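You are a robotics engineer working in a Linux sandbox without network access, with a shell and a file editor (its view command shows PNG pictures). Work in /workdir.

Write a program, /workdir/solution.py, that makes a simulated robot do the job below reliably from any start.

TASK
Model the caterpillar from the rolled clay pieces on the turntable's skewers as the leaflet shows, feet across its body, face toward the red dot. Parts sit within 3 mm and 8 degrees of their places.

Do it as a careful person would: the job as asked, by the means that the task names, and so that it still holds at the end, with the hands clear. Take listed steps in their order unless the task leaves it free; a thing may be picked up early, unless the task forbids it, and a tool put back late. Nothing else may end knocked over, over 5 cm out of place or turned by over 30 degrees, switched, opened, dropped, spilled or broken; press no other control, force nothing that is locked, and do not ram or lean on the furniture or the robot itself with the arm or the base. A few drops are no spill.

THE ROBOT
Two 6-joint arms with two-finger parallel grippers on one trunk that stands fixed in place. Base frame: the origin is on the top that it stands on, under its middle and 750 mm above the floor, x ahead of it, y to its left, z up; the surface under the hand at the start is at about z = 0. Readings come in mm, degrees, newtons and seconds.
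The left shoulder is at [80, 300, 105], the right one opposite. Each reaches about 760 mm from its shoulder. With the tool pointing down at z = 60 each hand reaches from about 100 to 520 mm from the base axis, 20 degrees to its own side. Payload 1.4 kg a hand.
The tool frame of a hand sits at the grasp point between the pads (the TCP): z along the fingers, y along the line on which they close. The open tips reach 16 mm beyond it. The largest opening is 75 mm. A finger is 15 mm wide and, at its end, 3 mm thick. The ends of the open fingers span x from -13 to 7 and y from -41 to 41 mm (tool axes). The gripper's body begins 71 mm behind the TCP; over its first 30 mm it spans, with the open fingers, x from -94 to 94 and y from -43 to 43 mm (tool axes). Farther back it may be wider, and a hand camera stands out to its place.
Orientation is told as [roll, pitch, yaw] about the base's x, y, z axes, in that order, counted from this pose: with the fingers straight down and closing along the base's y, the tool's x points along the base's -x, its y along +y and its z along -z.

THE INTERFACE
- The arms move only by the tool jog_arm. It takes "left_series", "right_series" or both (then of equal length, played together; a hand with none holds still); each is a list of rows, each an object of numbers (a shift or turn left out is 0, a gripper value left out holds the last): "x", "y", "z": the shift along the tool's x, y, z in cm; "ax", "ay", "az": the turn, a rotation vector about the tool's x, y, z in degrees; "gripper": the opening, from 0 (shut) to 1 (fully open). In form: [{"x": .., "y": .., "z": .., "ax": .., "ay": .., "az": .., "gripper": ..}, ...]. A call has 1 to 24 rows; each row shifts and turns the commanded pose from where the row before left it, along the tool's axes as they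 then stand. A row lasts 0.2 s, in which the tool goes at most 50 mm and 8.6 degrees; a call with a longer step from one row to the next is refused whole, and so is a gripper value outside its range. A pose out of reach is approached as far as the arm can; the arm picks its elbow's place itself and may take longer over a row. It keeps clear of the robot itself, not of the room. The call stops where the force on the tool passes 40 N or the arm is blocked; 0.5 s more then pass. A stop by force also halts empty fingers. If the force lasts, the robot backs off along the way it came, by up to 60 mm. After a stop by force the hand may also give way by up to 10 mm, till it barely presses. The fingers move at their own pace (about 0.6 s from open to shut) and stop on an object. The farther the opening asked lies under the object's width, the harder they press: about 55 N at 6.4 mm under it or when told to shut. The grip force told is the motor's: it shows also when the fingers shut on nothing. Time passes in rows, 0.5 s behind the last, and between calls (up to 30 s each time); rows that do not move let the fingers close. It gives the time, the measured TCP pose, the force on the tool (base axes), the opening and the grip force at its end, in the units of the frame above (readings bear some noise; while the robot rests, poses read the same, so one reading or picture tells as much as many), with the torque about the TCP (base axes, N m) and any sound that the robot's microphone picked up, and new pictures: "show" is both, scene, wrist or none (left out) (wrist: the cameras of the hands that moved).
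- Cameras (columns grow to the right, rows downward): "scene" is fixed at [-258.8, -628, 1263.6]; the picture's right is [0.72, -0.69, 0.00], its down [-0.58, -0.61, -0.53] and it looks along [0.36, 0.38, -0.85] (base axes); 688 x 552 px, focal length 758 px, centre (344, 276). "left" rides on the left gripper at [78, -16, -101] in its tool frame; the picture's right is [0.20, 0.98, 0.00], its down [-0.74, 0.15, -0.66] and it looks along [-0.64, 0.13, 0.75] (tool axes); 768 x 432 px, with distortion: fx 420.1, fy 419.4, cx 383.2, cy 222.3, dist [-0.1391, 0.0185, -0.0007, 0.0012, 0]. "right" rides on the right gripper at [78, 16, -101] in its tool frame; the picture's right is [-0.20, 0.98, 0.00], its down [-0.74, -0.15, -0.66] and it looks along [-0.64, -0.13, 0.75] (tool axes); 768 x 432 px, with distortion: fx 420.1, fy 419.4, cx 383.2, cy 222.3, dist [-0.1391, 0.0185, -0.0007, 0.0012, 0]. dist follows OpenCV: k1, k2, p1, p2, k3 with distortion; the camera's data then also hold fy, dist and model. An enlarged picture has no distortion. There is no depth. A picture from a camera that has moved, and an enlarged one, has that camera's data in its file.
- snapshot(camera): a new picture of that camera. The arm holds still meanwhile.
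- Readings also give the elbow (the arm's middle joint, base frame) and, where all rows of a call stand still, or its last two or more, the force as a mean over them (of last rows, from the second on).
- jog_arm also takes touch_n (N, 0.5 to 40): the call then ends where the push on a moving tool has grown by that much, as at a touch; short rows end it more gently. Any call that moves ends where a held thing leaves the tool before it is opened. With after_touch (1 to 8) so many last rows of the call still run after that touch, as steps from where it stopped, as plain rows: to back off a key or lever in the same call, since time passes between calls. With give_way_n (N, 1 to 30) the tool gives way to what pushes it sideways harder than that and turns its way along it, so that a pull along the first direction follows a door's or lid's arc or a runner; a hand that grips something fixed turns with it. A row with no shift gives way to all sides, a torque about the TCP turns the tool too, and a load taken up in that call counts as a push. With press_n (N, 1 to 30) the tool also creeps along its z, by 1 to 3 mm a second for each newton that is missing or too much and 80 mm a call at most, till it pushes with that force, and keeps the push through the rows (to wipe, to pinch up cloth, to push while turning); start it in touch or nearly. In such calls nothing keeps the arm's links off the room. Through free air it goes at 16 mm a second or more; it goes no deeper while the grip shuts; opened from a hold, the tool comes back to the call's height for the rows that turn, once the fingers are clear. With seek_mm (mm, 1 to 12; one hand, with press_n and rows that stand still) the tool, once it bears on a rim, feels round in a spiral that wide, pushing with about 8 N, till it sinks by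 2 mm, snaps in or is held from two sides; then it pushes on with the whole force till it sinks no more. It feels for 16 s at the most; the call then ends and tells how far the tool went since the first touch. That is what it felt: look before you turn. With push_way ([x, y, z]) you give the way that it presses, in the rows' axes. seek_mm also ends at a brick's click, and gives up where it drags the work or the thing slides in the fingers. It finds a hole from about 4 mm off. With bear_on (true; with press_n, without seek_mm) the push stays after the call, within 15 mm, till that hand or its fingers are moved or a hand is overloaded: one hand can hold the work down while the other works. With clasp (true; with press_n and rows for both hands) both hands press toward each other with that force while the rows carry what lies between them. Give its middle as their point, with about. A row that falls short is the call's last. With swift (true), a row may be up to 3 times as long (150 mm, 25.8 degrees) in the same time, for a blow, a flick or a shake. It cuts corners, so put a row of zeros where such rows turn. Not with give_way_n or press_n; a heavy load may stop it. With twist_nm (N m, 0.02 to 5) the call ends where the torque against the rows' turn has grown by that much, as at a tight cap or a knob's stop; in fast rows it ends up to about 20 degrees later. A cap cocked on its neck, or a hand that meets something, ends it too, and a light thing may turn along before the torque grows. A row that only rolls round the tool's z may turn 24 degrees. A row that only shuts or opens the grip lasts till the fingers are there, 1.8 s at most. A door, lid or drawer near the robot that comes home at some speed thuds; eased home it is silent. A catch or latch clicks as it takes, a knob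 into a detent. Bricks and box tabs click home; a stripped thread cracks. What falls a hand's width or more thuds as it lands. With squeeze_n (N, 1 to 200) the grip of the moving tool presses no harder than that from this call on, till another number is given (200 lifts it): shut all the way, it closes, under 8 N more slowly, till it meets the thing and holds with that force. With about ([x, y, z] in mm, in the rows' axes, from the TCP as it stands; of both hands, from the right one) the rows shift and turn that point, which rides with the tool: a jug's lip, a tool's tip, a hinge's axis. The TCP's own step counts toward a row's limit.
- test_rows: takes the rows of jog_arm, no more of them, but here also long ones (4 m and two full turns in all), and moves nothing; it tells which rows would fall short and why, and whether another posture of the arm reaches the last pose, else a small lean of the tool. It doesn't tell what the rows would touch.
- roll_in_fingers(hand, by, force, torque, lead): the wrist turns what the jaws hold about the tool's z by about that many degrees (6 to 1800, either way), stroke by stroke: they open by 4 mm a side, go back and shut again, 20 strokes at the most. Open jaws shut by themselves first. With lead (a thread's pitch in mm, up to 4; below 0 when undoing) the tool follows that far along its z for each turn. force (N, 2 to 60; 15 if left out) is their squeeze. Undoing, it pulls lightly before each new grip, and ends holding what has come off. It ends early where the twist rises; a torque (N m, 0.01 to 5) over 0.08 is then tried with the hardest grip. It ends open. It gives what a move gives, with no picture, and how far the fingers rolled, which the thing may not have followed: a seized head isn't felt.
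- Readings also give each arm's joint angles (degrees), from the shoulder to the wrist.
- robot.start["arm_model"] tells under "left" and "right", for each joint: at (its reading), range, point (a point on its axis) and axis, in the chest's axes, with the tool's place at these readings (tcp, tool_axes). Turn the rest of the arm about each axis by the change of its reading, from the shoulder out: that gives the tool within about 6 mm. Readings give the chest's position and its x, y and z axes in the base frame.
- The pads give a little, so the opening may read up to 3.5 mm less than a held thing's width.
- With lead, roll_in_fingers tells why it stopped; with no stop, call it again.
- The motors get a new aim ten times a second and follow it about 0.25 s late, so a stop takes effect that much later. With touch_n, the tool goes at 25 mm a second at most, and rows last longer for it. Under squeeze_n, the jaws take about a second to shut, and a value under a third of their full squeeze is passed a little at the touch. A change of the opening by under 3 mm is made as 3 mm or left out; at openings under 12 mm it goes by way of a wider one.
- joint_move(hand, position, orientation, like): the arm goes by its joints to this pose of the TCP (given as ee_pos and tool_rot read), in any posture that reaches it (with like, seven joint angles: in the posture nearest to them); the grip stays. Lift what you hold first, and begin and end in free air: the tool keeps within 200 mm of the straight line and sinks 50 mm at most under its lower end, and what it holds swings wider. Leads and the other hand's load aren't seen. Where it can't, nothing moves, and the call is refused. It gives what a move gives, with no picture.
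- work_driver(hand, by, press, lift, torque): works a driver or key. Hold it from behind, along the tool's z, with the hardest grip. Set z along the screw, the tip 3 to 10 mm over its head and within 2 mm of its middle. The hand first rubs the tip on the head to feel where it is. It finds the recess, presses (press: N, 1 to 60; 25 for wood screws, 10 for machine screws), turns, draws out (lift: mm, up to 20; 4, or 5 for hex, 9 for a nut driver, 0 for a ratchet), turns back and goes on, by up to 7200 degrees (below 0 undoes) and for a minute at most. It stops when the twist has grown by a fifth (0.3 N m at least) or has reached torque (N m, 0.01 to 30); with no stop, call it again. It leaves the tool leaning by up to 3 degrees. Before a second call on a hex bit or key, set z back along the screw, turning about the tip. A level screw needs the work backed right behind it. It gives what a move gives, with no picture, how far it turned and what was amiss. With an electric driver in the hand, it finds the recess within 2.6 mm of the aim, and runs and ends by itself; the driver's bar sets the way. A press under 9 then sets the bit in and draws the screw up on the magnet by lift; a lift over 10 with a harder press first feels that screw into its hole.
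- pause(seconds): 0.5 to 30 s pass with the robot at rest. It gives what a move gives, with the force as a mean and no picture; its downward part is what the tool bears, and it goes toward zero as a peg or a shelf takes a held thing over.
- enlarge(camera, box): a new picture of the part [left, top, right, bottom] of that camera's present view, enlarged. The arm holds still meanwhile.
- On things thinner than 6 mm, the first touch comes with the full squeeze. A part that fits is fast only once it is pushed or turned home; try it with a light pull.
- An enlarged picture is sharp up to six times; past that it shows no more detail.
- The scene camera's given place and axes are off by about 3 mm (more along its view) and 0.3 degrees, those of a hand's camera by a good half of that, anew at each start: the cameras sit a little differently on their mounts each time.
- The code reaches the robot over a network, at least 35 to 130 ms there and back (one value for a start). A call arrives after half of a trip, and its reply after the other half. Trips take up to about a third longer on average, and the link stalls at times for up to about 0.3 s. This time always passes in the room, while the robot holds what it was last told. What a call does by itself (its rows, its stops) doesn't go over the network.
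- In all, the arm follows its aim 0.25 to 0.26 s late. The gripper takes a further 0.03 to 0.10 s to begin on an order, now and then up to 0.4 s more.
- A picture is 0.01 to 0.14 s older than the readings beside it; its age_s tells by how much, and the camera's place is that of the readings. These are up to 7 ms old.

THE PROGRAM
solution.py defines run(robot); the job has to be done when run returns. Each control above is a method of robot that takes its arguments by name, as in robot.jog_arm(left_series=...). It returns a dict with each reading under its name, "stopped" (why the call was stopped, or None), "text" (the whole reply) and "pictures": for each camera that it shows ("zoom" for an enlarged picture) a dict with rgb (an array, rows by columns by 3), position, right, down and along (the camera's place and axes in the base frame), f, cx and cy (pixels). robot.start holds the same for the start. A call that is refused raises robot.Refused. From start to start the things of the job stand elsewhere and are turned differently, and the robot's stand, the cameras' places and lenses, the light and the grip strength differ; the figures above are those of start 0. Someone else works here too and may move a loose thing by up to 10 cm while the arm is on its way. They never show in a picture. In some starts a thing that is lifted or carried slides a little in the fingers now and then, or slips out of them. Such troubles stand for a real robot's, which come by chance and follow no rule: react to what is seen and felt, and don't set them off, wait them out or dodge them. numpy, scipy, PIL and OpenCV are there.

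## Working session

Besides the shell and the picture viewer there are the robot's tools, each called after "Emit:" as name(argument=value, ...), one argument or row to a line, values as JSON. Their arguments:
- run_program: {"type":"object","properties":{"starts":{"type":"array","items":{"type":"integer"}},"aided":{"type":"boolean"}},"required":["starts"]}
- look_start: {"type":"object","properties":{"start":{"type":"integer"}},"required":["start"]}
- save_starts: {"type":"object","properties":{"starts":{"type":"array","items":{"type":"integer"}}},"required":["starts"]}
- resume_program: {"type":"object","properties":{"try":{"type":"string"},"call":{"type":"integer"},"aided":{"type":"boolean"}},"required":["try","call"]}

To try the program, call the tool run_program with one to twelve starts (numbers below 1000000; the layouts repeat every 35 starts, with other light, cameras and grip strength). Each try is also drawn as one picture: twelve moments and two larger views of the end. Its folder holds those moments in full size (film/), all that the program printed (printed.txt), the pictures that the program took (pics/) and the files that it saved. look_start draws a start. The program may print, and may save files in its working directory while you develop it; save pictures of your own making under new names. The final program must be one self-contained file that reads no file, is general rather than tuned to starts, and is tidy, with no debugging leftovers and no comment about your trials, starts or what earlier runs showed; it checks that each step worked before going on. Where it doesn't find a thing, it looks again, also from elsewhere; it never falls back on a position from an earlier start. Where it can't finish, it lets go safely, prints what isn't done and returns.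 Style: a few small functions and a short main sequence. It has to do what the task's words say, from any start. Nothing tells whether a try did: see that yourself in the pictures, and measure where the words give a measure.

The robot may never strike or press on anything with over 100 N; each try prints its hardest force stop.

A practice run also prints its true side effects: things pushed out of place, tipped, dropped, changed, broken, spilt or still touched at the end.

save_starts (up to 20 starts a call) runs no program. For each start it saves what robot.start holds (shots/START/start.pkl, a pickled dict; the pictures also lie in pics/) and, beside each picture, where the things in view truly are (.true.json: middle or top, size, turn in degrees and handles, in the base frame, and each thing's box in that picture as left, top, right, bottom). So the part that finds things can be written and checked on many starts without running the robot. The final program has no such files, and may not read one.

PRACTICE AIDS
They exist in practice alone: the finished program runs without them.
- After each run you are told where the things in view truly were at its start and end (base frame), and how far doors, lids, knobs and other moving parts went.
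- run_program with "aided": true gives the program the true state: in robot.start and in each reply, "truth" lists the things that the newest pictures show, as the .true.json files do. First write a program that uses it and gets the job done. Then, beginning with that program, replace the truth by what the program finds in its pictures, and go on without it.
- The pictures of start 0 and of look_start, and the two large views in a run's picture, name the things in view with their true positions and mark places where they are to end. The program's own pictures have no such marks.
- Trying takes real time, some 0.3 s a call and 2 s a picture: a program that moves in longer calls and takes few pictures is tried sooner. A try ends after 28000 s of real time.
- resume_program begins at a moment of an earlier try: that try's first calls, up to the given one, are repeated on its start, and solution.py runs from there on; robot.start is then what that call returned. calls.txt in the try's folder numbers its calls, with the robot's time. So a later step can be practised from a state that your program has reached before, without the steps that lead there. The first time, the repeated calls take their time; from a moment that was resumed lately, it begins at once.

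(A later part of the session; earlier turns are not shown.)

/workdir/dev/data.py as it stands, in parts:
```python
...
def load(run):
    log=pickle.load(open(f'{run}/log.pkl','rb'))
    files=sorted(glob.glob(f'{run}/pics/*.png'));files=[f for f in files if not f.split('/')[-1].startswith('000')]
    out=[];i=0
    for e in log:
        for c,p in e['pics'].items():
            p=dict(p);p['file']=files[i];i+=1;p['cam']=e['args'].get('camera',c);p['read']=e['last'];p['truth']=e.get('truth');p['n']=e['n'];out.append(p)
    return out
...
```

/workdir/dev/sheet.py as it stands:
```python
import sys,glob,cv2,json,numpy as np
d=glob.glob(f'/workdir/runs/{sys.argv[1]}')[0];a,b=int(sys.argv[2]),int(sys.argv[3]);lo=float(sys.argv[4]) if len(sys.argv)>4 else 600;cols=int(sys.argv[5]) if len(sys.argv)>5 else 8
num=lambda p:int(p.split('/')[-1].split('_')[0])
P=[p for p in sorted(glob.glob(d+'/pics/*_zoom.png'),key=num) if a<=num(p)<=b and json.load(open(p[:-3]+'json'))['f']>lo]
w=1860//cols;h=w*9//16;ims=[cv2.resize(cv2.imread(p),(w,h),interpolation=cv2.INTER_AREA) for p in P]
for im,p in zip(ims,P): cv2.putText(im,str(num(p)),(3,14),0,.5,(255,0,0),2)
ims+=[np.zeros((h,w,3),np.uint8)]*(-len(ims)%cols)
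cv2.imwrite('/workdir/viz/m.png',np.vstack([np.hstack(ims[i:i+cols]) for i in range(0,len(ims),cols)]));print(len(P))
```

Emit:
run_program(
  starts=[244,245,246,247,248,254,255,257,259,263,269,276],
  aided=false,
)

```text
start 244: the program ran to its end; ended at 2361 s after 1857 calls; force stops 0; side effects: none; picture: runs/064_start244/film.png
truly, at the start (base frame, mm): modelling turntable middle [376.0, -256.0, 74.0], turned -90.0 degrees; pair of clay feet middle [347.0, 43.0, 17.0], turned -167.0 degrees; grey clay ball middle [171.0, -86.0, 24.0], turned -85.0 degrees; pair of clay feet middle [98.0, 30.0, 7.0], turned 77.0 degrees; red clay ball middle [555.0, -9.0, 22.0], turned 135.0 degrees; yellow clay bobble middle [391.0, -650.0, 19.0], turned -167.0 degrees; pair of clay feet middle [326.0, 108.0, 17.0], turned -128.0 degrees; cream clay ball middle [489.0, 117.0, 29.0], turned -113.0 degrees; yellow clay bobble middle [271.0, -590.0, 19.0], turned -49.0 degrees; pair of clay feet middle [167.0, 56.0, 7.0], turned 4.0 degrees; brown clay ball middle [239.0, 78.0, 25.0], turned 47.0 degrees; yellow clay bobble middle [332.0, -631.0, 19.0], turned -21.0 degrees; blue clay collar middle [208.0, -560.0, 16.0], turned 68.0 degrees; green clay head middle [209.0, -439.0, 35.0], turned -98.0 degrees; red clay feeler middle [485.0, -524.0, 16.0], turned 34.0 degrees; red clay feeler middle [377.0, -628.0, 16.0], turned -110.0 degrees
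truly, at the end (base frame, mm): modelling turntable middle [376.0, -256.0, 74.0], turned -90.0 degrees; pair of clay feet middle [382.0, -248.0, 53.0], turned 87.0 degrees; grey clay ball middle [372.0, -199.0, 83.0], turned -51.0 degrees; pair of clay feet middle [367.0, -331.0, 53.0], turned -90.0 degrees; red clay ball middle [382.0, -248.0, 81.0], turned 169.0 degrees; yellow clay bobble middle [378.0, -293.0, 105.0], turned 176.0 degrees; pair of clay feet middle [372.0, -198.0, 53.0], turned 93.0 degrees; cream clay ball middle [378.0, -294.0, 78.0], turned 148.0 degrees; yellow clay bobble middle [368.0, -331.0, 99.0], turned 28.0 degrees; pair of clay feet middle [377.0, -293.0, 53.0], turned -90.0 degrees; brown clay ball middle [368.0, -331.0, 74.0], turned -26.0 degrees; yellow clay bobble middle [382.0, -248.0, 112.0], turned 69.0 degrees; blue clay collar middle [372.0, -198.0, 112.0], turned 84.0 degrees; green clay head middle [371.0, -198.0, 143.0], turned -91.0 degrees; red clay feeler middle [372.0, -186.0, 174.0], turned -38.0 degrees; red clay feeler middle [372.0, -211.0, 174.0], turned -167.0 degrees
The caterpillar is done.

start 245: the program ran to its end; ended at 1252 s after 912 calls; force stops 0; side effects: none; picture: runs/064_start245/film.png
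truly, at the start (base frame, mm): modelling turntable middle [376.0, -156.0, 74.0], turned -90.0 degrees; pair of clay feet middle [429.0, 31.0, 17.0], turned -159.0 degrees; grey clay ball middle [372.0, 392.0, 25.0], turned 41.0 degrees; pair of clay feet middle [385.0, 104.0, 17.0], turned 25.0 degrees; red clay ball middle [286.0, 369.0, 23.0], turned 157.0 degrees; yellow clay bobble middle [441.0, -490.0, 19.0], turned 150.0 degrees; pair of clay feet middle [371.0, 176.0, 17.0], turned -155.0 degrees; cream clay ball middle [548.0, 166.0, 19.0], turned -101.0 degrees; yellow clay bobble middle [178.0, -441.0, 9.0], turned 116.0 degrees; pair of clay feet middle [207.0, 77.0, 17.0], turned 146.0 degrees; brown clay ball middle [208.0, 151.0, 25.0], turned 69.0 degrees; yellow clay bobble middle [236.0, -470.0, 19.0], turned -48.0 degrees; blue clay collar middle [266.0, -407.0, 16.0], turned 81.0 degrees; green clay head middle [321.0, -477.0, 35.0], turned -97.0 degrees; red clay feeler middle [466.0, -348.0, 16.0], turned 107.0 degrees; red clay feeler middle [226.0, -343.0, 16.0], turned 73.0 degrees
truly, at the end (base frame, mm): modelling turntable middle [376.0, -156.0, 74.0], turned -90.0 degrees; pair of clay feet middle [383.0, -148.0, 53.0], turned -90.0 degrees; grey clay ball middle [372.0, -97.0, 83.0], turned 120.0 degrees; pair of clay feet middle [372.0, -98.0, 53.0], turned -90.0 degrees; red clay ball middle [383.0, -148.0, 81.0], turned 169.0 degrees; yellow clay bobble middle [382.0, -148.0, 112.0], turned 140.0 degrees; pair of clay feet middle [378.0, -193.0, 53.0], turned -89.0 degrees; cream clay ball middle [378.0, -193.0, 78.0], turned -131.0 degrees; yellow clay bobble middle [368.0, -231.0, 99.0], turned -179.0 degrees; pair of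 clay feet middle [368.0, -231.0, 53.0], turned 91.0 degrees; brown clay ball middle [368.0, -231.0, 74.0], turned 26.0 degrees; yellow clay bobble middle [378.0, -193.0, 105.0], turned -29.0 degrees; blue clay collar middle [372.0, -98.0, 112.0], turned -170.0 degrees; green clay head middle [372.0, -97.0, 143.0], turned -92.0 degrees; red clay feeler middle [371.0, -109.0, 174.0], turned -179.0 degrees; red clay feeler middle [373.0, -86.0, 174.0], turned 0.0 degrees
The caterpillar is done.

start 246: the program ran to its end; ended at 1634 s after 1221 calls; force stops 0; side effects: none; picture: runs/064_start246/film.png
truly, at the start (base frame, mm): modelling turntable middle [365.0, -152.0, 74.0], turned -91.0 degrees; pair of clay feet middle [199.0, 211.0, 17.0], turned 172.0 degrees; grey clay ball middle [375.0, 184.0, 34.0], turned -153.0 degrees; pair of clay feet middle [232.0, 143.0, 17.0], turned 37.0 degrees; red clay ball middle [481.0, 183.0, 32.0], turned 161.0 degrees; yellow clay bobble middle [191.0, -336.0, 19.0], turned -144.0 degrees; pair of clay feet middle [200.0, 9.0, 17.0], turned 128.0 degrees; cream clay ball middle [276.0, 372.0, 20.0], turned 36.0 degrees; yellow clay bobble middle [437.0, -427.0, 19.0], turned -114.0 degrees; pair of clay feet middle [371.0, 255.0, 14.0], turned 27.0 degrees; brown clay ball middle [132.0, 120.0, 16.0], turned -95.0 degrees; yellow clay bobble middle [389.0, -354.0, 19.0], turned 152.0 degrees; blue clay collar middle [177.0, -441.0, 14.0], turned 39.0 degrees; green clay head middle [262.0, -523.0, 35.0], turned 3.0 degrees; red clay feeler middle [207.0, -529.0, 16.0], turned 93.0 degrees; red clay feeler middle [405.0, -516.0, 16.0], turned -58.0 degrees
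truly, at the end (base frame, mm): modelling turntable middle [365.0, -152.0, 74.0], turned -91.0 degrees; pair of clay feet middle [367.0, -189.0, 53.0], turned 91.0 degrees; grey clay ball middle [362.0, -94.0, 83.0], turned 167.0 degrees; pair of clay feet middle [362.0, -94.0, 53.0], turned -88.0 degrees; red clay ball middle [372.0, -145.0, 81.0], turned -171.0 degrees; yellow clay bobble middle [371.0, -145.0, 112.0], turned -68.0 degrees; pair of clay feet middle [356.0, -227.0, 53.0], turned -91.0 degrees; cream clay ball middle [367.0, -189.0, 78.0], turned 178.0 degrees; yellow clay bobble middle [366.0, -189.0, 105.0], turned 7.0 degrees; pair of clay feet middle [372.0, -144.0, 53.0], turned -89.0 degrees; brown clay ball middle [357.0, -227.0, 74.0], turned -146.0 degrees; yellow clay bobble middle [356.0, -227.0, 99.0], turned 153.0 degrees; blue clay collar middle [362.0, -94.0, 112.0], turned -174.0 degrees; green clay head middle [362.0, -94.0, 143.0], turned -90.0 degrees; red clay feeler middle [363.0, -107.0, 174.0], turned 143.0 degrees; red clay feeler middle [363.0, -82.0, 174.0], turned -38.0 degrees
The caterpillar is done.

start 247: the program ran to its end; ended at 2117 s after 1458 calls; force stops 0; side effects: none; picture: runs/064_start247/film.png
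truly, at the start (base frame, mm): modelling turntable middle [326.0, -106.0, 74.0], turned -90.0 degrees; pair of clay feet middle [117.0, 39.0, 7.0], turned 154.0 degrees; grey clay ball middle [156.0, 133.0, 34.0], turned 179.0 degrees; pair of clay feet middle [281.0, 396.0, 7.0], turned -16.0 degrees; red clay ball middle [414.0, 205.0, 32.0], turned 4.0 degrees; yellow clay bobble middle [112.0, -196.0, 9.0], turned 151.0 degrees; pair of clay feet middle [319.0, 196.0, 17.0], turned 97.0 degrees; cream clay ball middle [371.0, 120.0, 29.0], turned -38.0 degrees; yellow clay bobble middle [399.0, -449.0, 19.0], turned -104.0 degrees; brown clay ball middle [331.0, 385.0, 17.0], turned -20.0 degrees; yellow clay bobble middle [152.0, -408.0, 19.0], turned -55.0 degrees; blue clay collar middle [316.0, -243.0, 16.0], turned -156.0 degrees; green clay head middle [293.0, -483.0, 35.0], turned 97.0 degrees; red clay feeler middle [274.0, -361.0, 16.0], turned 120.0 degrees; red clay feeler middle [201.0, -306.0, 16.0], turned 112.0 degrees; caterpillar ware board middle [306.0, -106.0, 12.0], turned -90.0 degrees
truly, at the end (base frame, mm): modelling turntable middle [326.0, -106.0, 74.0], turned -90.0 degrees; pair of clay feet middle [328.0, -142.0, 53.0], turned 91.0 degrees; grey clay ball middle [322.0, -48.0, 83.0], turned 116.0 degrees; pair of clay feet middle [318.0, -181.0, 53.0], turned -90.0 degrees; red clay ball middle [332.0, -97.0, 81.0], turned -6.0 degrees; yellow clay bobble middle [332.0, -97.0, 112.0], turned -81.0 degrees; pair of clay feet middle [332.0, -97.0, 53.0], turned 90.0 degrees; cream clay ball middle [328.0, -142.0, 78.0], turned 13.0 degrees; yellow clay bobble middle [328.0, -143.0, 105.0], turned -149.0 degrees; pair of clay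 feet middle [322.0, -47.0, 53.0], turned -90.0 degrees; brown clay ball middle [318.0, -180.0, 74.0], turned -133.0 degrees; yellow clay bobble middle [318.0, -181.0, 99.0], turned 5.0 degrees; blue clay collar middle [322.0, -47.0, 112.0], turned 166.0 degrees; green clay head middle [321.0, -48.0, 143.0], turned -92.0 degrees; red clay feeler middle [322.0, -34.0, 174.0], turned 18.0 degrees; red clay feeler middle [321.0, -60.0, 174.0], turned 13.0 degrees
the right arm stopped: stopped in row 2 (right hand): the held thing left the tool; the commanded pose is now the measured one; looking again
the bobble does not lie as it did; looking again
The caterpillar is done.

start 248: the program ran to its end; ended at 1466 s after 1021 calls; force stops 0; side effects: none; picture: runs/064_start248/film.png
truly, at the start (base frame, mm): modelling turntable middle [376.0, -256.0, 74.0], turned -90.0 degrees; pair of clay feet middle [360.0, 48.0, 17.0], turned 155.0 degrees; grey clay ball middle [306.0, 284.0, 25.0], turned 9.0 degrees; pair of clay feet middle [204.0, 140.0, 17.0], turned 118.0 degrees; red clay ball middle [481.0, 107.0, 32.0], turned 162.0 degrees; yellow clay bobble middle [319.0, -471.0, 19.0], turned -77.0 degrees; cream clay ball middle [65.0, -48.0, 19.0], turned 60.0 degrees; yellow clay bobble middle [431.0, -558.0, 19.0], turned 177.0 degrees; pair of clay feet middle [283.0, -58.0, 17.0], turned 53.0 degrees; brown clay ball middle [507.0, 5.0, 25.0], turned 101.0 degrees; yellow clay bobble middle [313.0, -606.0, 19.0], turned -171.0 degrees; blue clay collar middle [197.0, -167.0, 16.0], turned -148.0 degrees; green clay head middle [120.0, -514.0, 24.0], turned 24.0 degrees; red clay feeler middle [387.0, -564.0, 16.0], turned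 70.0 degrees; red clay feeler middle [381.0, -642.0, 16.0], turned -128.0 degrees; caterpillar ware board middle [356.0, -256.0, 12.0], turned -90.0 degrees
truly, at the end (base frame, mm): modelling turntable middle [376.0, -256.0, 74.0], turned -90.0 degrees; pair of clay feet middle [382.0, -248.0, 53.0], turned -91.0 degrees; grey clay ball middle [372.0, -197.0, 83.0], turned 79.0 degrees; pair of clay feet middle [378.0, -292.0, 53.0], turned 91.0 degrees; red clay ball middle [382.0, -247.0, 81.0], turned 164.0 degrees; yellow clay bobble middle [378.0, -292.0, 105.0], turned 135.0 degrees; pair of clay feet middle [368.0, -331.0, 53.0], turned 91.0 degrees; cream clay ball middle [377.0, -293.0, 78.0], turned -18.0 degrees; yellow clay bobble middle [368.0, -330.0, 99.0], turned -48.0 degrees; pair of clay feet middle [373.0, -198.0, 53.0], turned 91.0 degrees; brown clay ball middle [368.0, -330.0, 74.0], turned 58.0 degrees; yellow clay bobble middle [382.0, -247.0, 112.0], turned -65.0 degrees; blue clay collar middle [372.0, -198.0, 112.0], turned -151.0 degrees; green clay head middle [372.0, -198.0, 143.0], turned -89.0 degrees; red clay feeler middle [371.0, -211.0, 174.0], turned 31.0 degrees; red clay feeler middle [371.0, -186.0, 174.0], turned 67.0 degrees
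the head does not lie as it did; looking again
The caterpillar is done.

start 254: the program ran to its end; ended at 1630 s after 1000 calls; force stops 0; side effects: none; picture: runs/064_start254/film.png
truly, at the start (base frame, mm): modelling turntable middle [347.0, -51.0, 74.0], turned 163.0 degrees; pair of clay feet middle [196.0, 119.0, 17.0], turned 139.0 degrees; grey clay ball middle [461.0, 226.0, 34.0], turned -14.0 degrees; pair of clay feet middle [602.0, 205.0, 7.0], turned 3.0 degrees; red clay ball middle [436.0, 310.0, 32.0], turned -113.0 degrees; yellow clay bobble middle [325.0, -352.0, 19.0], turned -21.0 degrees; pair of clay feet middle [264.0, 338.0, 17.0], turned -173.0 degrees; cream clay ball middle [333.0, 314.0, 29.0], turned -163.0 degrees; yellow clay bobble middle [366.0, -274.0, 19.0], turned 177.0 degrees; pair of clay feet middle [347.0, 216.0, 17.0], turned -16.0 degrees; brown clay ball middle [296.0, 143.0, 25.0], turned 58.0 degrees; yellow clay bobble middle [327.0, -291.0, 19.0], turned 90.0 degrees; blue clay collar middle [398.0, -440.0, 16.0], turned 37.0 degrees; green clay head middle [209.0, -350.0, 35.0], turned -104.0 degrees; red clay feeler middle [476.0, -367.0, 16.0], turned -60.0 degrees; red clay feeler middle [494.0, -300.0, 16.0], turned -142.0 degrees
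truly, at the end (base frame, mm): modelling turntable middle [347.0, -51.0, 74.0], turned 163.0 degrees; pair of clay feet middle [278.0, -22.0, 53.0], turned 163.0 degrees; grey clay ball middle [404.0, -64.0, 83.0], turned -64.0 degrees; red clay ball middle [352.0, -59.0, 81.0], turned 169.0 degrees; yellow clay bobble middle [277.0, -22.0, 99.0], turned -73.0 degrees; pair of clay feet middle [404.0, -64.0, 53.0], turned 167.0 degrees; cream clay ball middle [310.0, -42.0, 78.0], turned 170.0 degrees; yellow clay bobble middle [310.0, -43.0, 105.0], turned 53.0 degrees; pair of clay feet middle [353.0, -60.0, 53.0], turned -17.0 degrees; brown clay ball middle [277.0, -22.0, 74.0], turned 22.0 degrees; yellow clay bobble middle [352.0, -59.0, 112.0], turned 132.0 degrees; green clay head middle [403.0, -64.0, 143.0], turned 164.0 degrees; red clay feeler middle [391.0, -60.0, 174.0], turned -142.0 degrees; red clay feeler middle [414.0, -66.0, 174.0], turned 178.0 degrees
the pair of feet does not lie as it did; looking again
the pair of feet does not lie as it did; looking again
the pair of feet does not lie as it did; looking again
the left arm stopped: stopped in row 1 (left hand): the held thing left the tool; the commanded pose is now the measured one; looking again
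The caterpillar is done.

start 255: the program ran to its end; ended at 1660 s after 1060 calls; force stops 0; side effects: none; picture: runs/064_start255/film.png
truly, at the start (base frame, mm): modelling turntable middle [376.0, -106.0, 74.0], turned -90.0 degrees; pair of clay feet middle [164.0, -57.0, 7.0], turned 29.0 degrees; grey clay ball middle [418.0, 253.0, 34.0], turned -169.0 degrees; pair of clay feet middle [320.0, 205.0, 17.0], turned 93.0 degrees; red clay ball middle [650.0, 149.0, 23.0], turned 168.0 degrees; yellow clay bobble middle [340.0, -527.0, 9.0], turned 112.0 degrees; pair of clay feet middle [215.0, 366.0, 7.0], turned -49.0 degrees; cream clay ball middle [488.0, 251.0, 29.0], turned 60.0 degrees; yellow clay bobble middle [337.0, -361.0, 19.0], turned -46.0 degrees; pair of clay feet middle [318.0, 264.0, 17.0], turned 28.0 degrees; brown clay ball middle [237.0, 220.0, 25.0], turned 24.0 degrees; yellow clay bobble middle [200.0, -398.0, 19.0], turned 1.0 degrees; blue clay collar middle [483.0, -370.0, 16.0], turned -30.0 degrees; red clay feeler middle [223.0, -139.0, 16.0], turned -24.0 degrees; red clay feeler middle [297.0, -416.0, 16.0], turned -135.0 degrees; caterpillar ware board middle [356.0, -106.0, 12.0], turned -90.0 degrees
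truly, at the end (base frame, mm): modelling turntable middle [376.0, -106.0, 74.0], turned -90.0 degrees; pair of clay feet middle [378.0, -143.0, 53.0], turned -87.0 degrees; grey clay ball middle [372.0, -48.0, 83.0], turned 147.0 degrees; pair of clay feet middle [371.0, -48.0, 53.0], turned 90.0 degrees; red clay ball middle [382.0, -98.0, 81.0], turned -137.0 degrees; yellow clay bobble middle [382.0, -98.0, 112.0], turned -111.0 degrees; pair of clay feet middle [368.0, -181.0, 52.0], turned 90.0 degrees; cream clay ball middle [378.0, -143.0, 78.0], turned -53.0 degrees; yellow clay bobble middle [368.0, -181.0, 99.0], turned 90.0 degrees; pair of clay feet middle [382.0, -98.0, 53.0], turned 92.0 degrees; brown clay ball middle [368.0, -181.0, 74.0], turned -18.0 degrees; yellow clay bobble middle [377.0, -143.0, 105.0], turned -176.0 degrees; blue clay collar middle [371.0, -48.0, 112.0], turned 13.0 degrees; green clay head middle [372.0, -48.0, 143.0], turned -89.0 degrees; red clay feeler middle [373.0, -59.0, 174.0], turned 0.0 degrees; red clay feeler middle [373.0, -37.0, 174.0], turned 166.0 degrees
the bobble has slipped; looking again
The caterpillar is done.

start 257: the program ran to its end; ended at 1430 s after 1068 calls; force stops 0; side effects: none; picture: runs/064_start257/film.png
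truly, at the start (base frame, mm): modelling turntable middle [367.0, 58.0, 74.0], turned -89.0 degrees; pair of clay feet middle [193.0, 150.0, 17.0], turned -70.0 degrees; grey clay ball middle [559.0, 311.0, 24.0], turned 109.0 degrees; pair of clay feet middle [92.0, 141.0, 7.0], turned -81.0 degrees; red clay ball middle [397.0, 331.0, 32.0], turned -83.0 degrees; yellow clay bobble middle [333.0, -261.0, 19.0], turned -36.0 degrees; pair of clay feet middle [324.0, 346.0, 17.0], turned -87.0 degrees; cream clay ball middle [487.0, 413.0, 29.0], turned 104.0 degrees; yellow clay bobble middle [320.0, -158.0, 19.0], turned -34.0 degrees; pair of clay feet middle [307.0, 258.0, 17.0], turned -17.0 degrees; brown clay ball middle [323.0, 427.0, 25.0], turned 146.0 degrees; yellow clay bobble middle [264.0, -327.0, 19.0], turned -34.0 degrees; blue clay collar middle [372.0, -118.0, 16.0], turned -93.0 degrees; green clay head middle [464.0, -246.0, 35.0], turned 42.0 degrees; red clay feeler middle [347.0, -346.0, 11.0], turned -100.0 degrees; red clay feeler middle [219.0, -242.0, 16.0], turned -57.0 degrees
truly, at the end (base frame, mm): modelling turntable middle [367.0, 58.0, 74.0], turned -89.0 degrees; pair of clay feet middle [370.0, 21.0, 53.0], turned -89.0 degrees; grey clay ball middle [361.0, 116.0, 83.0], turned 108.0 degrees; pair of clay feet middle [360.0, -16.0, 53.0], turned -89.0 degrees; red clay ball middle [373.0, 67.0, 81.0], turned -92.0 degrees; yellow clay bobble middle [372.0, 66.0, 112.0], turned 70.0 degrees; pair of clay feet middle [361.0, 116.0, 53.0], turned -87.0 degrees; cream clay ball middle [369.0, 22.0, 78.0], turned 41.0 degrees; yellow clay bobble middle [360.0, -17.0, 99.0], turned -107.0 degrees; pair of clay feet middle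 [372.0, 67.0, 53.0], turned -88.0 degrees; brown clay ball middle [361.0, -16.0, 74.0], turned 56.0 degrees; yellow clay bobble middle [369.0, 22.0, 105.0], turned 68.0 degrees; blue clay collar middle [362.0, 117.0, 112.0], turned -131.0 degrees; green clay head middle [362.0, 117.0, 143.0], turned -86.0 degrees; red clay feeler middle [364.0, 106.0, 174.0], turned -69.0 degrees; red clay feeler middle [360.0, 130.0, 174.0], turned -71.0 degrees
The caterpillar is done.

start 259: the program ran to its end; ended at 1733 s after 1199 calls; force stops 0; side effects: none; picture: runs/064_start259/film.png
truly, at the start (base frame, mm): modelling turntable middle [376.0, -256.0, 74.0], turned -90.0 degrees; pair of clay feet middle [180.0, -45.0, 10.0], turned 85.0 degrees; grey clay ball middle [554.0, 64.0, 24.0], turned 5.0 degrees; pair of clay feet middle [455.0, -26.0, 17.0], turned -150.0 degrees; red clay ball middle [350.0, 139.0, 32.0], turned 23.0 degrees; pair of clay feet middle [99.0, -71.0, 7.0], turned -115.0 degrees; cream clay ball middle [341.0, 57.0, 29.0], turned -65.0 degrees; pair of clay feet middle [214.0, 123.0, 17.0], turned 180.0 degrees; brown clay ball middle [279.0, 139.0, 25.0], turned 109.0 degrees; blue clay collar middle [404.0, -566.0, 16.0], turned -24.0 degrees; green clay head middle [436.0, -472.0, 35.0], turned -139.0 degrees; red clay feeler middle [312.0, -426.0, 16.0], turned -46.0 degrees; red clay feeler middle [452.0, -584.0, 16.0], turned 96.0 degrees; caterpillar ware board middle [356.0, -256.0, 12.0], turned -90.0 degrees; caterpillar leaflet middle [620.0, -270.0, 133.0], turned -90.0 degrees
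truly, at the end (base frame, mm): modelling turntable middle [376.0, -256.0, 74.0], turned -90.0 degrees; pair of clay feet middle [377.0, -293.0, 53.0], turned -90.0 degrees; grey clay ball middle [372.0, -198.0, 83.0], turned -40.0 degrees; pair of clay feet middle [372.0, -199.0, 53.0], turned 92.0 degrees; red clay ball middle [382.0, -248.0, 81.0], turned -8.0 degrees; yellow clay bobble middle [367.0, -331.0, 99.0], turned 10.0 degrees; pair of clay feet middle [367.0, -331.0, 53.0], turned -89.0 degrees; cream clay ball middle [378.0, -293.0, 78.0], turned -138.0 degrees; yellow clay bobble middle [382.0, -247.0, 112.0], turned 43.0 degrees; pair of clay feet middle [382.0, -248.0, 53.0], turned -90.0 degrees; brown clay ball middle [368.0, -331.0, 74.0], turned 42.0 degrees; yellow clay bobble middle [377.0, -293.0, 105.0], turned -83.0 degrees; blue clay collar middle [371.0, -198.0, 112.0], turned -35.0 degrees; green clay head middle [371.0, -197.0, 143.0], turned -87.0 degrees; red clay feeler middle [370.0, -184.0, 174.0], turned -17.0 degrees; red clay feeler middle [370.0, -209.0, 174.0], turned -1.0 degrees
the right camera finds no turntable; looking again
too few good views of the turntable for the right arm; looking again
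the pair of feet does not lie as it did; looking again
The caterpillar is done.

start 263: the program ran to its end; ended at 1361 s after 873 calls; force stops 0; side effects: none; picture: runs/064_start263/film.png
truly, at the start (base frame, mm): modelling turntable middle [369.0, -117.0, 74.0], turned -89.0 degrees; pair of clay feet middle [194.0, 187.0, 17.0], turned -144.0 degrees; grey clay ball middle [378.0, 151.0, 34.0], turned 90.0 degrees; pair of clay feet middle [243.0, 290.0, 11.0], turned 81.0 degrees; red clay ball middle [528.0, 167.0, 22.0], turned -177.0 degrees; yellow clay bobble middle [324.0, -373.0, 19.0], turned 58.0 degrees; pair of clay feet middle [301.0, 139.0, 17.0], turned 156.0 degrees; cream clay ball middle [404.0, 250.0, 29.0], turned 91.0 degrees; yellow clay bobble middle [225.0, -376.0, 19.0], turned -1.0 degrees; pair of clay feet middle [462.0, 262.0, 17.0], turned 18.0 degrees; brown clay ball middle [365.0, 345.0, 15.0], turned 165.0 degrees; yellow clay bobble middle [461.0, -416.0, 19.0], turned -51.0 degrees; blue clay collar middle [417.0, -509.0, 16.0], turned 124.0 degrees; green clay head middle [439.0, -334.0, 35.0], turned 48.0 degrees; red clay feeler middle [320.0, -430.0, 16.0], turned 172.0 degrees; red clay feeler middle [181.0, -478.0, 6.0], turned 131.0 degrees
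truly, at the end (base frame, mm): modelling turntable middle [369.0, -117.0, 74.0], turned -89.0 degrees; pair of clay feet middle [362.0, -192.0, 53.0], turned -84.0 degrees; grey clay ball middle [364.0, -60.0, 83.0], turned 62.0 degrees; pair of clay feet middle [374.0, -109.0, 53.0], turned -84.0 degrees; red clay ball middle [375.0, -110.0, 81.0], turned 136.0 degrees; yellow clay bobble middle [362.0, -192.0, 99.0], turned -92.0 degrees; pair of clay feet middle [364.0, -60.0, 53.0], turned 92.0 degrees; cream clay ball middle [371.0, -154.0, 78.0], turned -102.0 degrees; yellow clay bobble middle [372.0, -154.0, 105.0], turned -31.0 degrees; pair of clay feet middle [372.0, -154.0, 53.0], turned 91.0 degrees; brown clay ball middle [362.0, -192.0, 74.0], turned -119.0 degrees; yellow clay bobble middle [375.0, -109.0, 112.0], turned -52.0 degrees; blue clay collar middle [364.0, -59.0, 112.0], turned 113.0 degrees; green clay head middle [364.0, -60.0, 143.0], turned -89.0 degrees; red clay feeler middle [363.0, -71.0, 174.0], turned -179.0 degrees; red clay feeler middle [364.0, -46.0, 174.0], turned 174.0 degrees
the left arm cannot reach there; looking again
The caterpillar is done.

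start 269: the program ran to its end; ended at 1179 s after 800 calls; force stops 0; side effects: none; picture: runs/064_start269/film.png
truly, at the start (base frame, mm): modelling turntable middle [376.0, -256.0, 74.0], turned -90.0 degrees; pair of clay feet middle [344.0, 151.0, 14.0], turned 158.0 degrees; grey clay ball middle [288.0, 81.0, 34.0], turned 132.0 degrees; pair of clay feet middle [455.0, 131.0, 17.0], turned 158.0 degrees; red clay ball middle [176.0, 2.0, 22.0], turned -46.0 degrees; yellow clay bobble middle [456.0, -423.0, 19.0], turned 20.0 degrees; pair of clay feet middle [279.0, 181.0, 7.0], turned -51.0 degrees; cream clay ball middle [431.0, -42.0, 29.0], turned -120.0 degrees; yellow clay bobble middle [304.0, -655.0, 19.0], turned 95.0 degrees; pair of clay feet middle [241.0, -87.0, 17.0], turned 76.0 degrees; brown clay ball middle [405.0, 139.0, 25.0], turned -73.0 degrees; yellow clay bobble middle [266.0, -470.0, 19.0], turned 160.0 degrees; blue clay collar middle [191.0, -415.0, 13.0], turned 119.0 degrees; green clay head middle [329.0, -592.0, 35.0], turned 61.0 degrees; red clay feeler middle [476.0, -543.0, 16.0], turned -90.0 degrees; red clay feeler middle [188.0, -569.0, 11.0], turned -127.0 degrees
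truly, at the end (base frame, mm): modelling turntable middle [376.0, -256.0, 74.0], turned -90.0 degrees; pair of clay feet middle [378.0, -293.0, 53.0], turned 91.0 degrees; grey clay ball middle [372.0, -199.0, 83.0], turned 65.0 degrees; pair of clay feet middle [382.0, -248.0, 53.0], turned 92.0 degrees; red clay ball middle [382.0, -247.0, 81.0], turned 64.0 degrees; yellow clay bobble middle [368.0, -331.0, 99.0], turned 6.0 degrees; pair of clay feet middle [368.0, -331.0, 53.0], turned -90.0 degrees; cream clay ball middle [378.0, -293.0, 78.0], turned 175.0 degrees; yellow clay bobble middle [382.0, -248.0, 112.0], turned 81.0 degrees; pair of clay feet middle [372.0, -197.0, 53.0], turned 91.0 degrees; brown clay ball middle [368.0, -331.0, 74.0], turned 3.0 degrees; yellow clay bobble middle [378.0, -293.0, 105.0], turned 12.0 degrees; green clay head middle [371.0, -198.0, 143.0], turned -89.0 degrees; red clay feeler middle [371.0, -186.0, 174.0], turned -156.0 degrees; red clay feeler middle [372.0, -210.0, 174.0], turned -67.0 degrees
the right arm stopped: stopped in row 11 (right hand): the held thing left the tool; the commanded pose is now the measured one; looking again
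The caterpillar is done.

start 276: the program ran to its end; ended at 1195 s after 789 calls; force stops 0; side effects: none; picture: runs/064_start276/film.png
truly, at the start (base frame, mm): modelling turntable middle [302.0, -7.0, 74.0], turned 162.0 degrees; pair of clay feet middle [380.0, 382.0, 17.0], turned -79.0 degrees; grey clay ball middle [417.0, 315.0, 34.0], turned -58.0 degrees; pair of clay feet middle [147.0, 196.0, 17.0], turned -123.0 degrees; red clay ball middle [292.0, 436.0, 22.0], turned 48.0 degrees; yellow clay bobble middle [379.0, -281.0, 19.0], turned 172.0 degrees; pair of clay feet middle [229.0, 188.0, 17.0], turned -136.0 degrees; cream clay ball middle [233.0, 252.0, 29.0], turned -10.0 degrees; yellow clay bobble middle [252.0, -333.0, 19.0], turned 174.0 degrees; pair of clay feet middle [297.0, 268.0, 17.0], turned 13.0 degrees; brown clay ball middle [304.0, 360.0, 25.0], turned 101.0 degrees; yellow clay bobble middle [338.0, -425.0, 9.0], turned 103.0 degrees; blue clay collar middle [451.0, -268.0, 16.0], turned 141.0 degrees; green clay head middle [156.0, -221.0, 35.0], turned 17.0 degrees; red clay feeler middle [243.0, -392.0, 15.0], turned -16.0 degrees; caterpillar leaflet middle [570.0, -20.0, 133.0], turned -90.0 degrees
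truly, at the end (base frame, mm): modelling turntable middle [302.0, -7.0, 74.0], turned 162.0 degrees; pair of clay feet middle [266.0, 3.0, 53.0], turned 162.0 degrees; grey clay ball middle [359.0, -21.0, 83.0], turned -28.0 degrees; pair of clay feet middle [233.0, 24.0, 53.0], turned 162.0 degrees; red clay ball middle [307.0, -15.0, 81.0], turned -60.0 degrees; yellow clay bobble middle [233.0, 23.0, 99.0], turned -46.0 degrees; pair of clay feet middle [308.0, -15.0, 53.0], turned 162.0 degrees; cream clay ball middle [265.0, 3.0, 78.0], turned -65.0 degrees; yellow clay bobble middle [266.0, 3.0, 105.0], turned -41.0 degrees; pair of clay feet middle [359.0, -20.0, 53.0], turned 162.0 degrees; brown clay ball middle [232.0, 24.0, 74.0], turned 45.0 degrees; yellow clay bobble middle [307.0, -15.0, 112.0], turned -111.0 degrees; blue clay collar middle [358.0, -21.0, 112.0], turned 94.0 degrees; green clay head middle [357.0, -21.0, 143.0], turned 163.0 degrees; red clay feeler middle [346.0, -16.0, 174.0], turned -99.0 degrees; red clay feeler middle [370.0, -25.0, 174.0], turned -97.0 degrees
The caterpillar is done.
```

```bash
cd /workdir; cat dev/end.py; cat dev/late.py; python3 dev/end.py 064_start244 064_start245 064_start246 064_start247 064_start248 064_start254 064_start255 064_start257 064_start259 064_start263 064_start269 064_start276
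```

```text
import sys,glob,cv2,numpy as np
rows=[]
for run in sys.argv[1:]:
  for d in sorted(glob.glob(f'/workdir/runs/{run}')):
    P=sorted(glob.glob(d+'/pics/*.png')+glob.glob(d+'/pics/*.jpg'),key=lambda p:int(p.split('/')[-1].split('_')[0]))[-6:]
    ims=[cv2.resize(cv2.imread(p),(620,349),interpolation=cv2.INTER_AREA) for p in (P[0],P[-3],P[-1])]
    cv2.putText(ims[0],d.split('/')[-1],(5,20),0,.7,(0,255,255),2);rows.append(np.hstack(ims))
cv2.imwrite('/workdir/viz/m.png',np.vstack(rows))
import sys,glob,cv2,json,numpy as np
d=glob.glob(f'/workdir/runs/{sys.argv[1]}')[0]
P=sorted(glob.glob(d+'/pics/*_zoom.png'),key=lambda p:int(p.split('/')[-1].split('_')[0]))
def f(p):
    j=json.load(open(p[:-3]+'json'));return j.get('f') or j.get('focal_length') or j.get('fx')
P=[p for p in P if f(p)<600][-int(sys.argv[2]):];P=[P[int(i)] for i in np.linspace(0,len(P)-1,6)]
ims=[cv2.resize(cv2.imread(p),(620,349),interpolation=cv2.INTER_AREA) for p in P]
for im,p in zip(ims,P): cv2.putText(im,p.split('/')[-1],(5,20),0,.6,(0,255,255),2)
cv2.imwrite('/workdir/viz/m.png',np.vstack([np.hstack(ims[:3]),np.hstack(ims[3:])]))
```

View /workdir/viz/m.png

```text
read_image /workdir/viz/m.png failed: ret.returncode=1, ret.stderr=b'convert: the picture is 1860x4188 pixels; each side may be at most 4096\n'
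```

```bash
cd /workdir; python3 - <<'E'
import cv2,glob,json,numpy as np
ims=[]
for d in sorted(glob.glob('runs/064_*')):
    P=sorted(glob.glob(d+'/pics/*_zoom.png'),key=lambda p:int(p.split('/')[-1].split('_')[0]))
    P=[p for p in P if json.load(open(p[:-3]+'json'))['f']<600]
    im=cv2.resize(cv2.imread(P[-1]),(620,349),interpolation=cv2.INTER_AREA);cv2.putText(im,d[-3:],(5,22),0,.8,(0,0,255),2);ims.append(im)
cv2.imwrite('viz/m.png',np.vstack([np.hstack(ims[i:i+3]) for i in range(0,12,3)]))
E
ls runs/064_start254/film
```

```text
00_0s.png
01_52s.png
02_92s.png
03_159s.png
04_254s.png
05_363s.png
06_570s.png
07_747s.png
08_919s.png
09_1137s.png
10_1331s.png
11_1630s.png
```

View /workdir/viz/m.png

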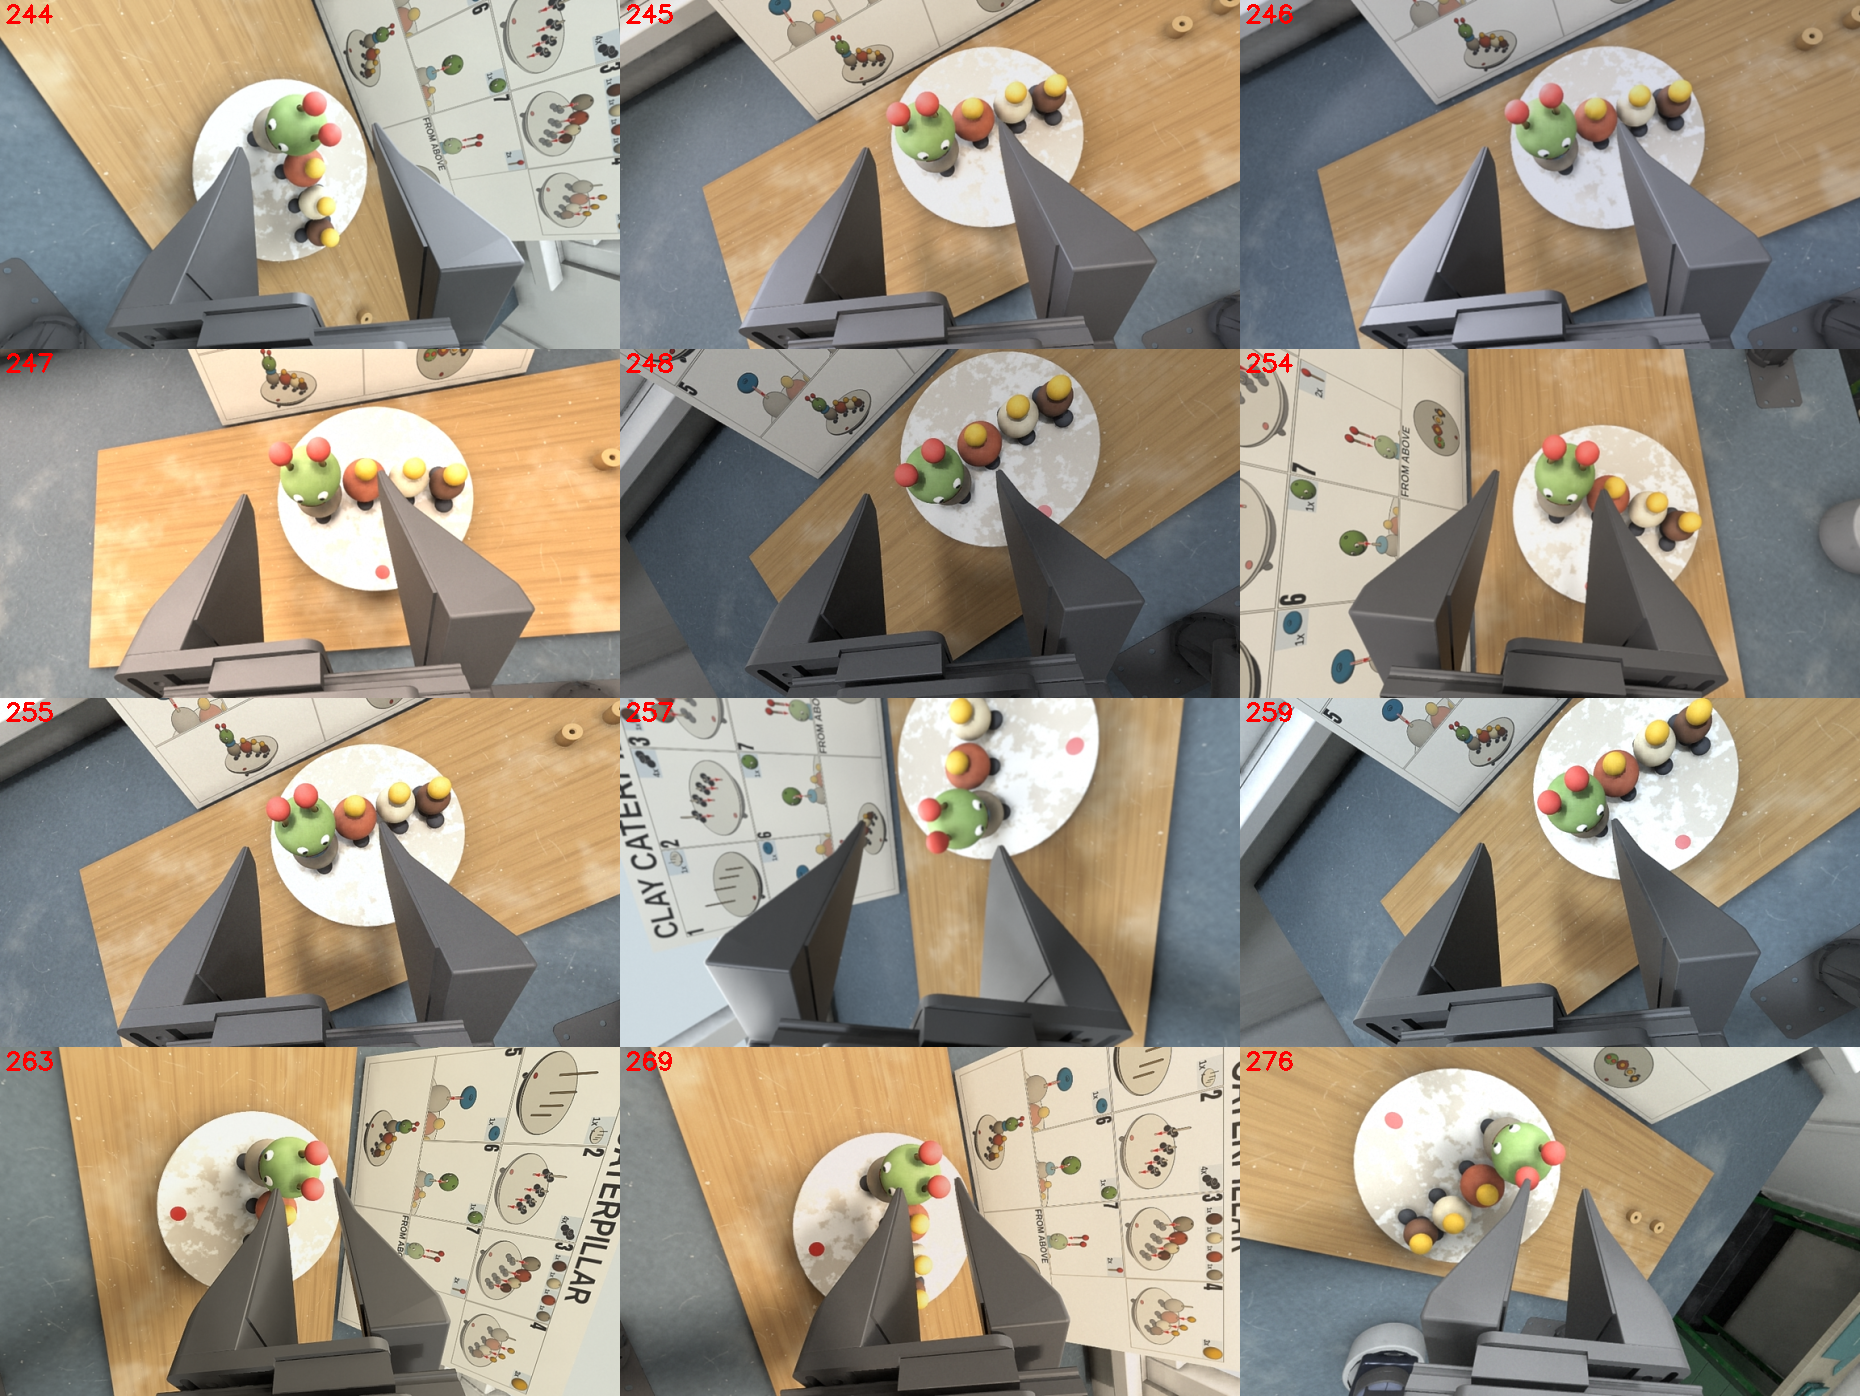

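```bash
cd /workdir; python3 dev/sheet.py 064_start259 0 175 0 8; cp viz/m.png viz/m2.png; python3 - <<'E'
import cv2,glob,json,numpy as np
d='/workdir/runs/064_start244'
num=lambda p:int(p.split('/')[-1].split('_')[0])
P=sorted(glob.glob(d+'/pics/*_zoom.png'),key=num);print(len(P));P=P[::len(P)//96][:100]
ims=[cv2.resize(cv2.imread(p),(186,105),interpolation=cv2.INTER_AREA) for p in P]
for im,p in zip(ims,P): cv2.putText(im,str(num(p)),(3,14),0,.5,(255,0,0),2)
ims+=[ims[0]*0]*(-len(ims)%10)
cv2.imwrite('/workdir/viz/m.png',np.vstack([np.hstack(ims[i:i+10]) for i in range(0,len(ims),10)]))
E
```

```text
58
623
```

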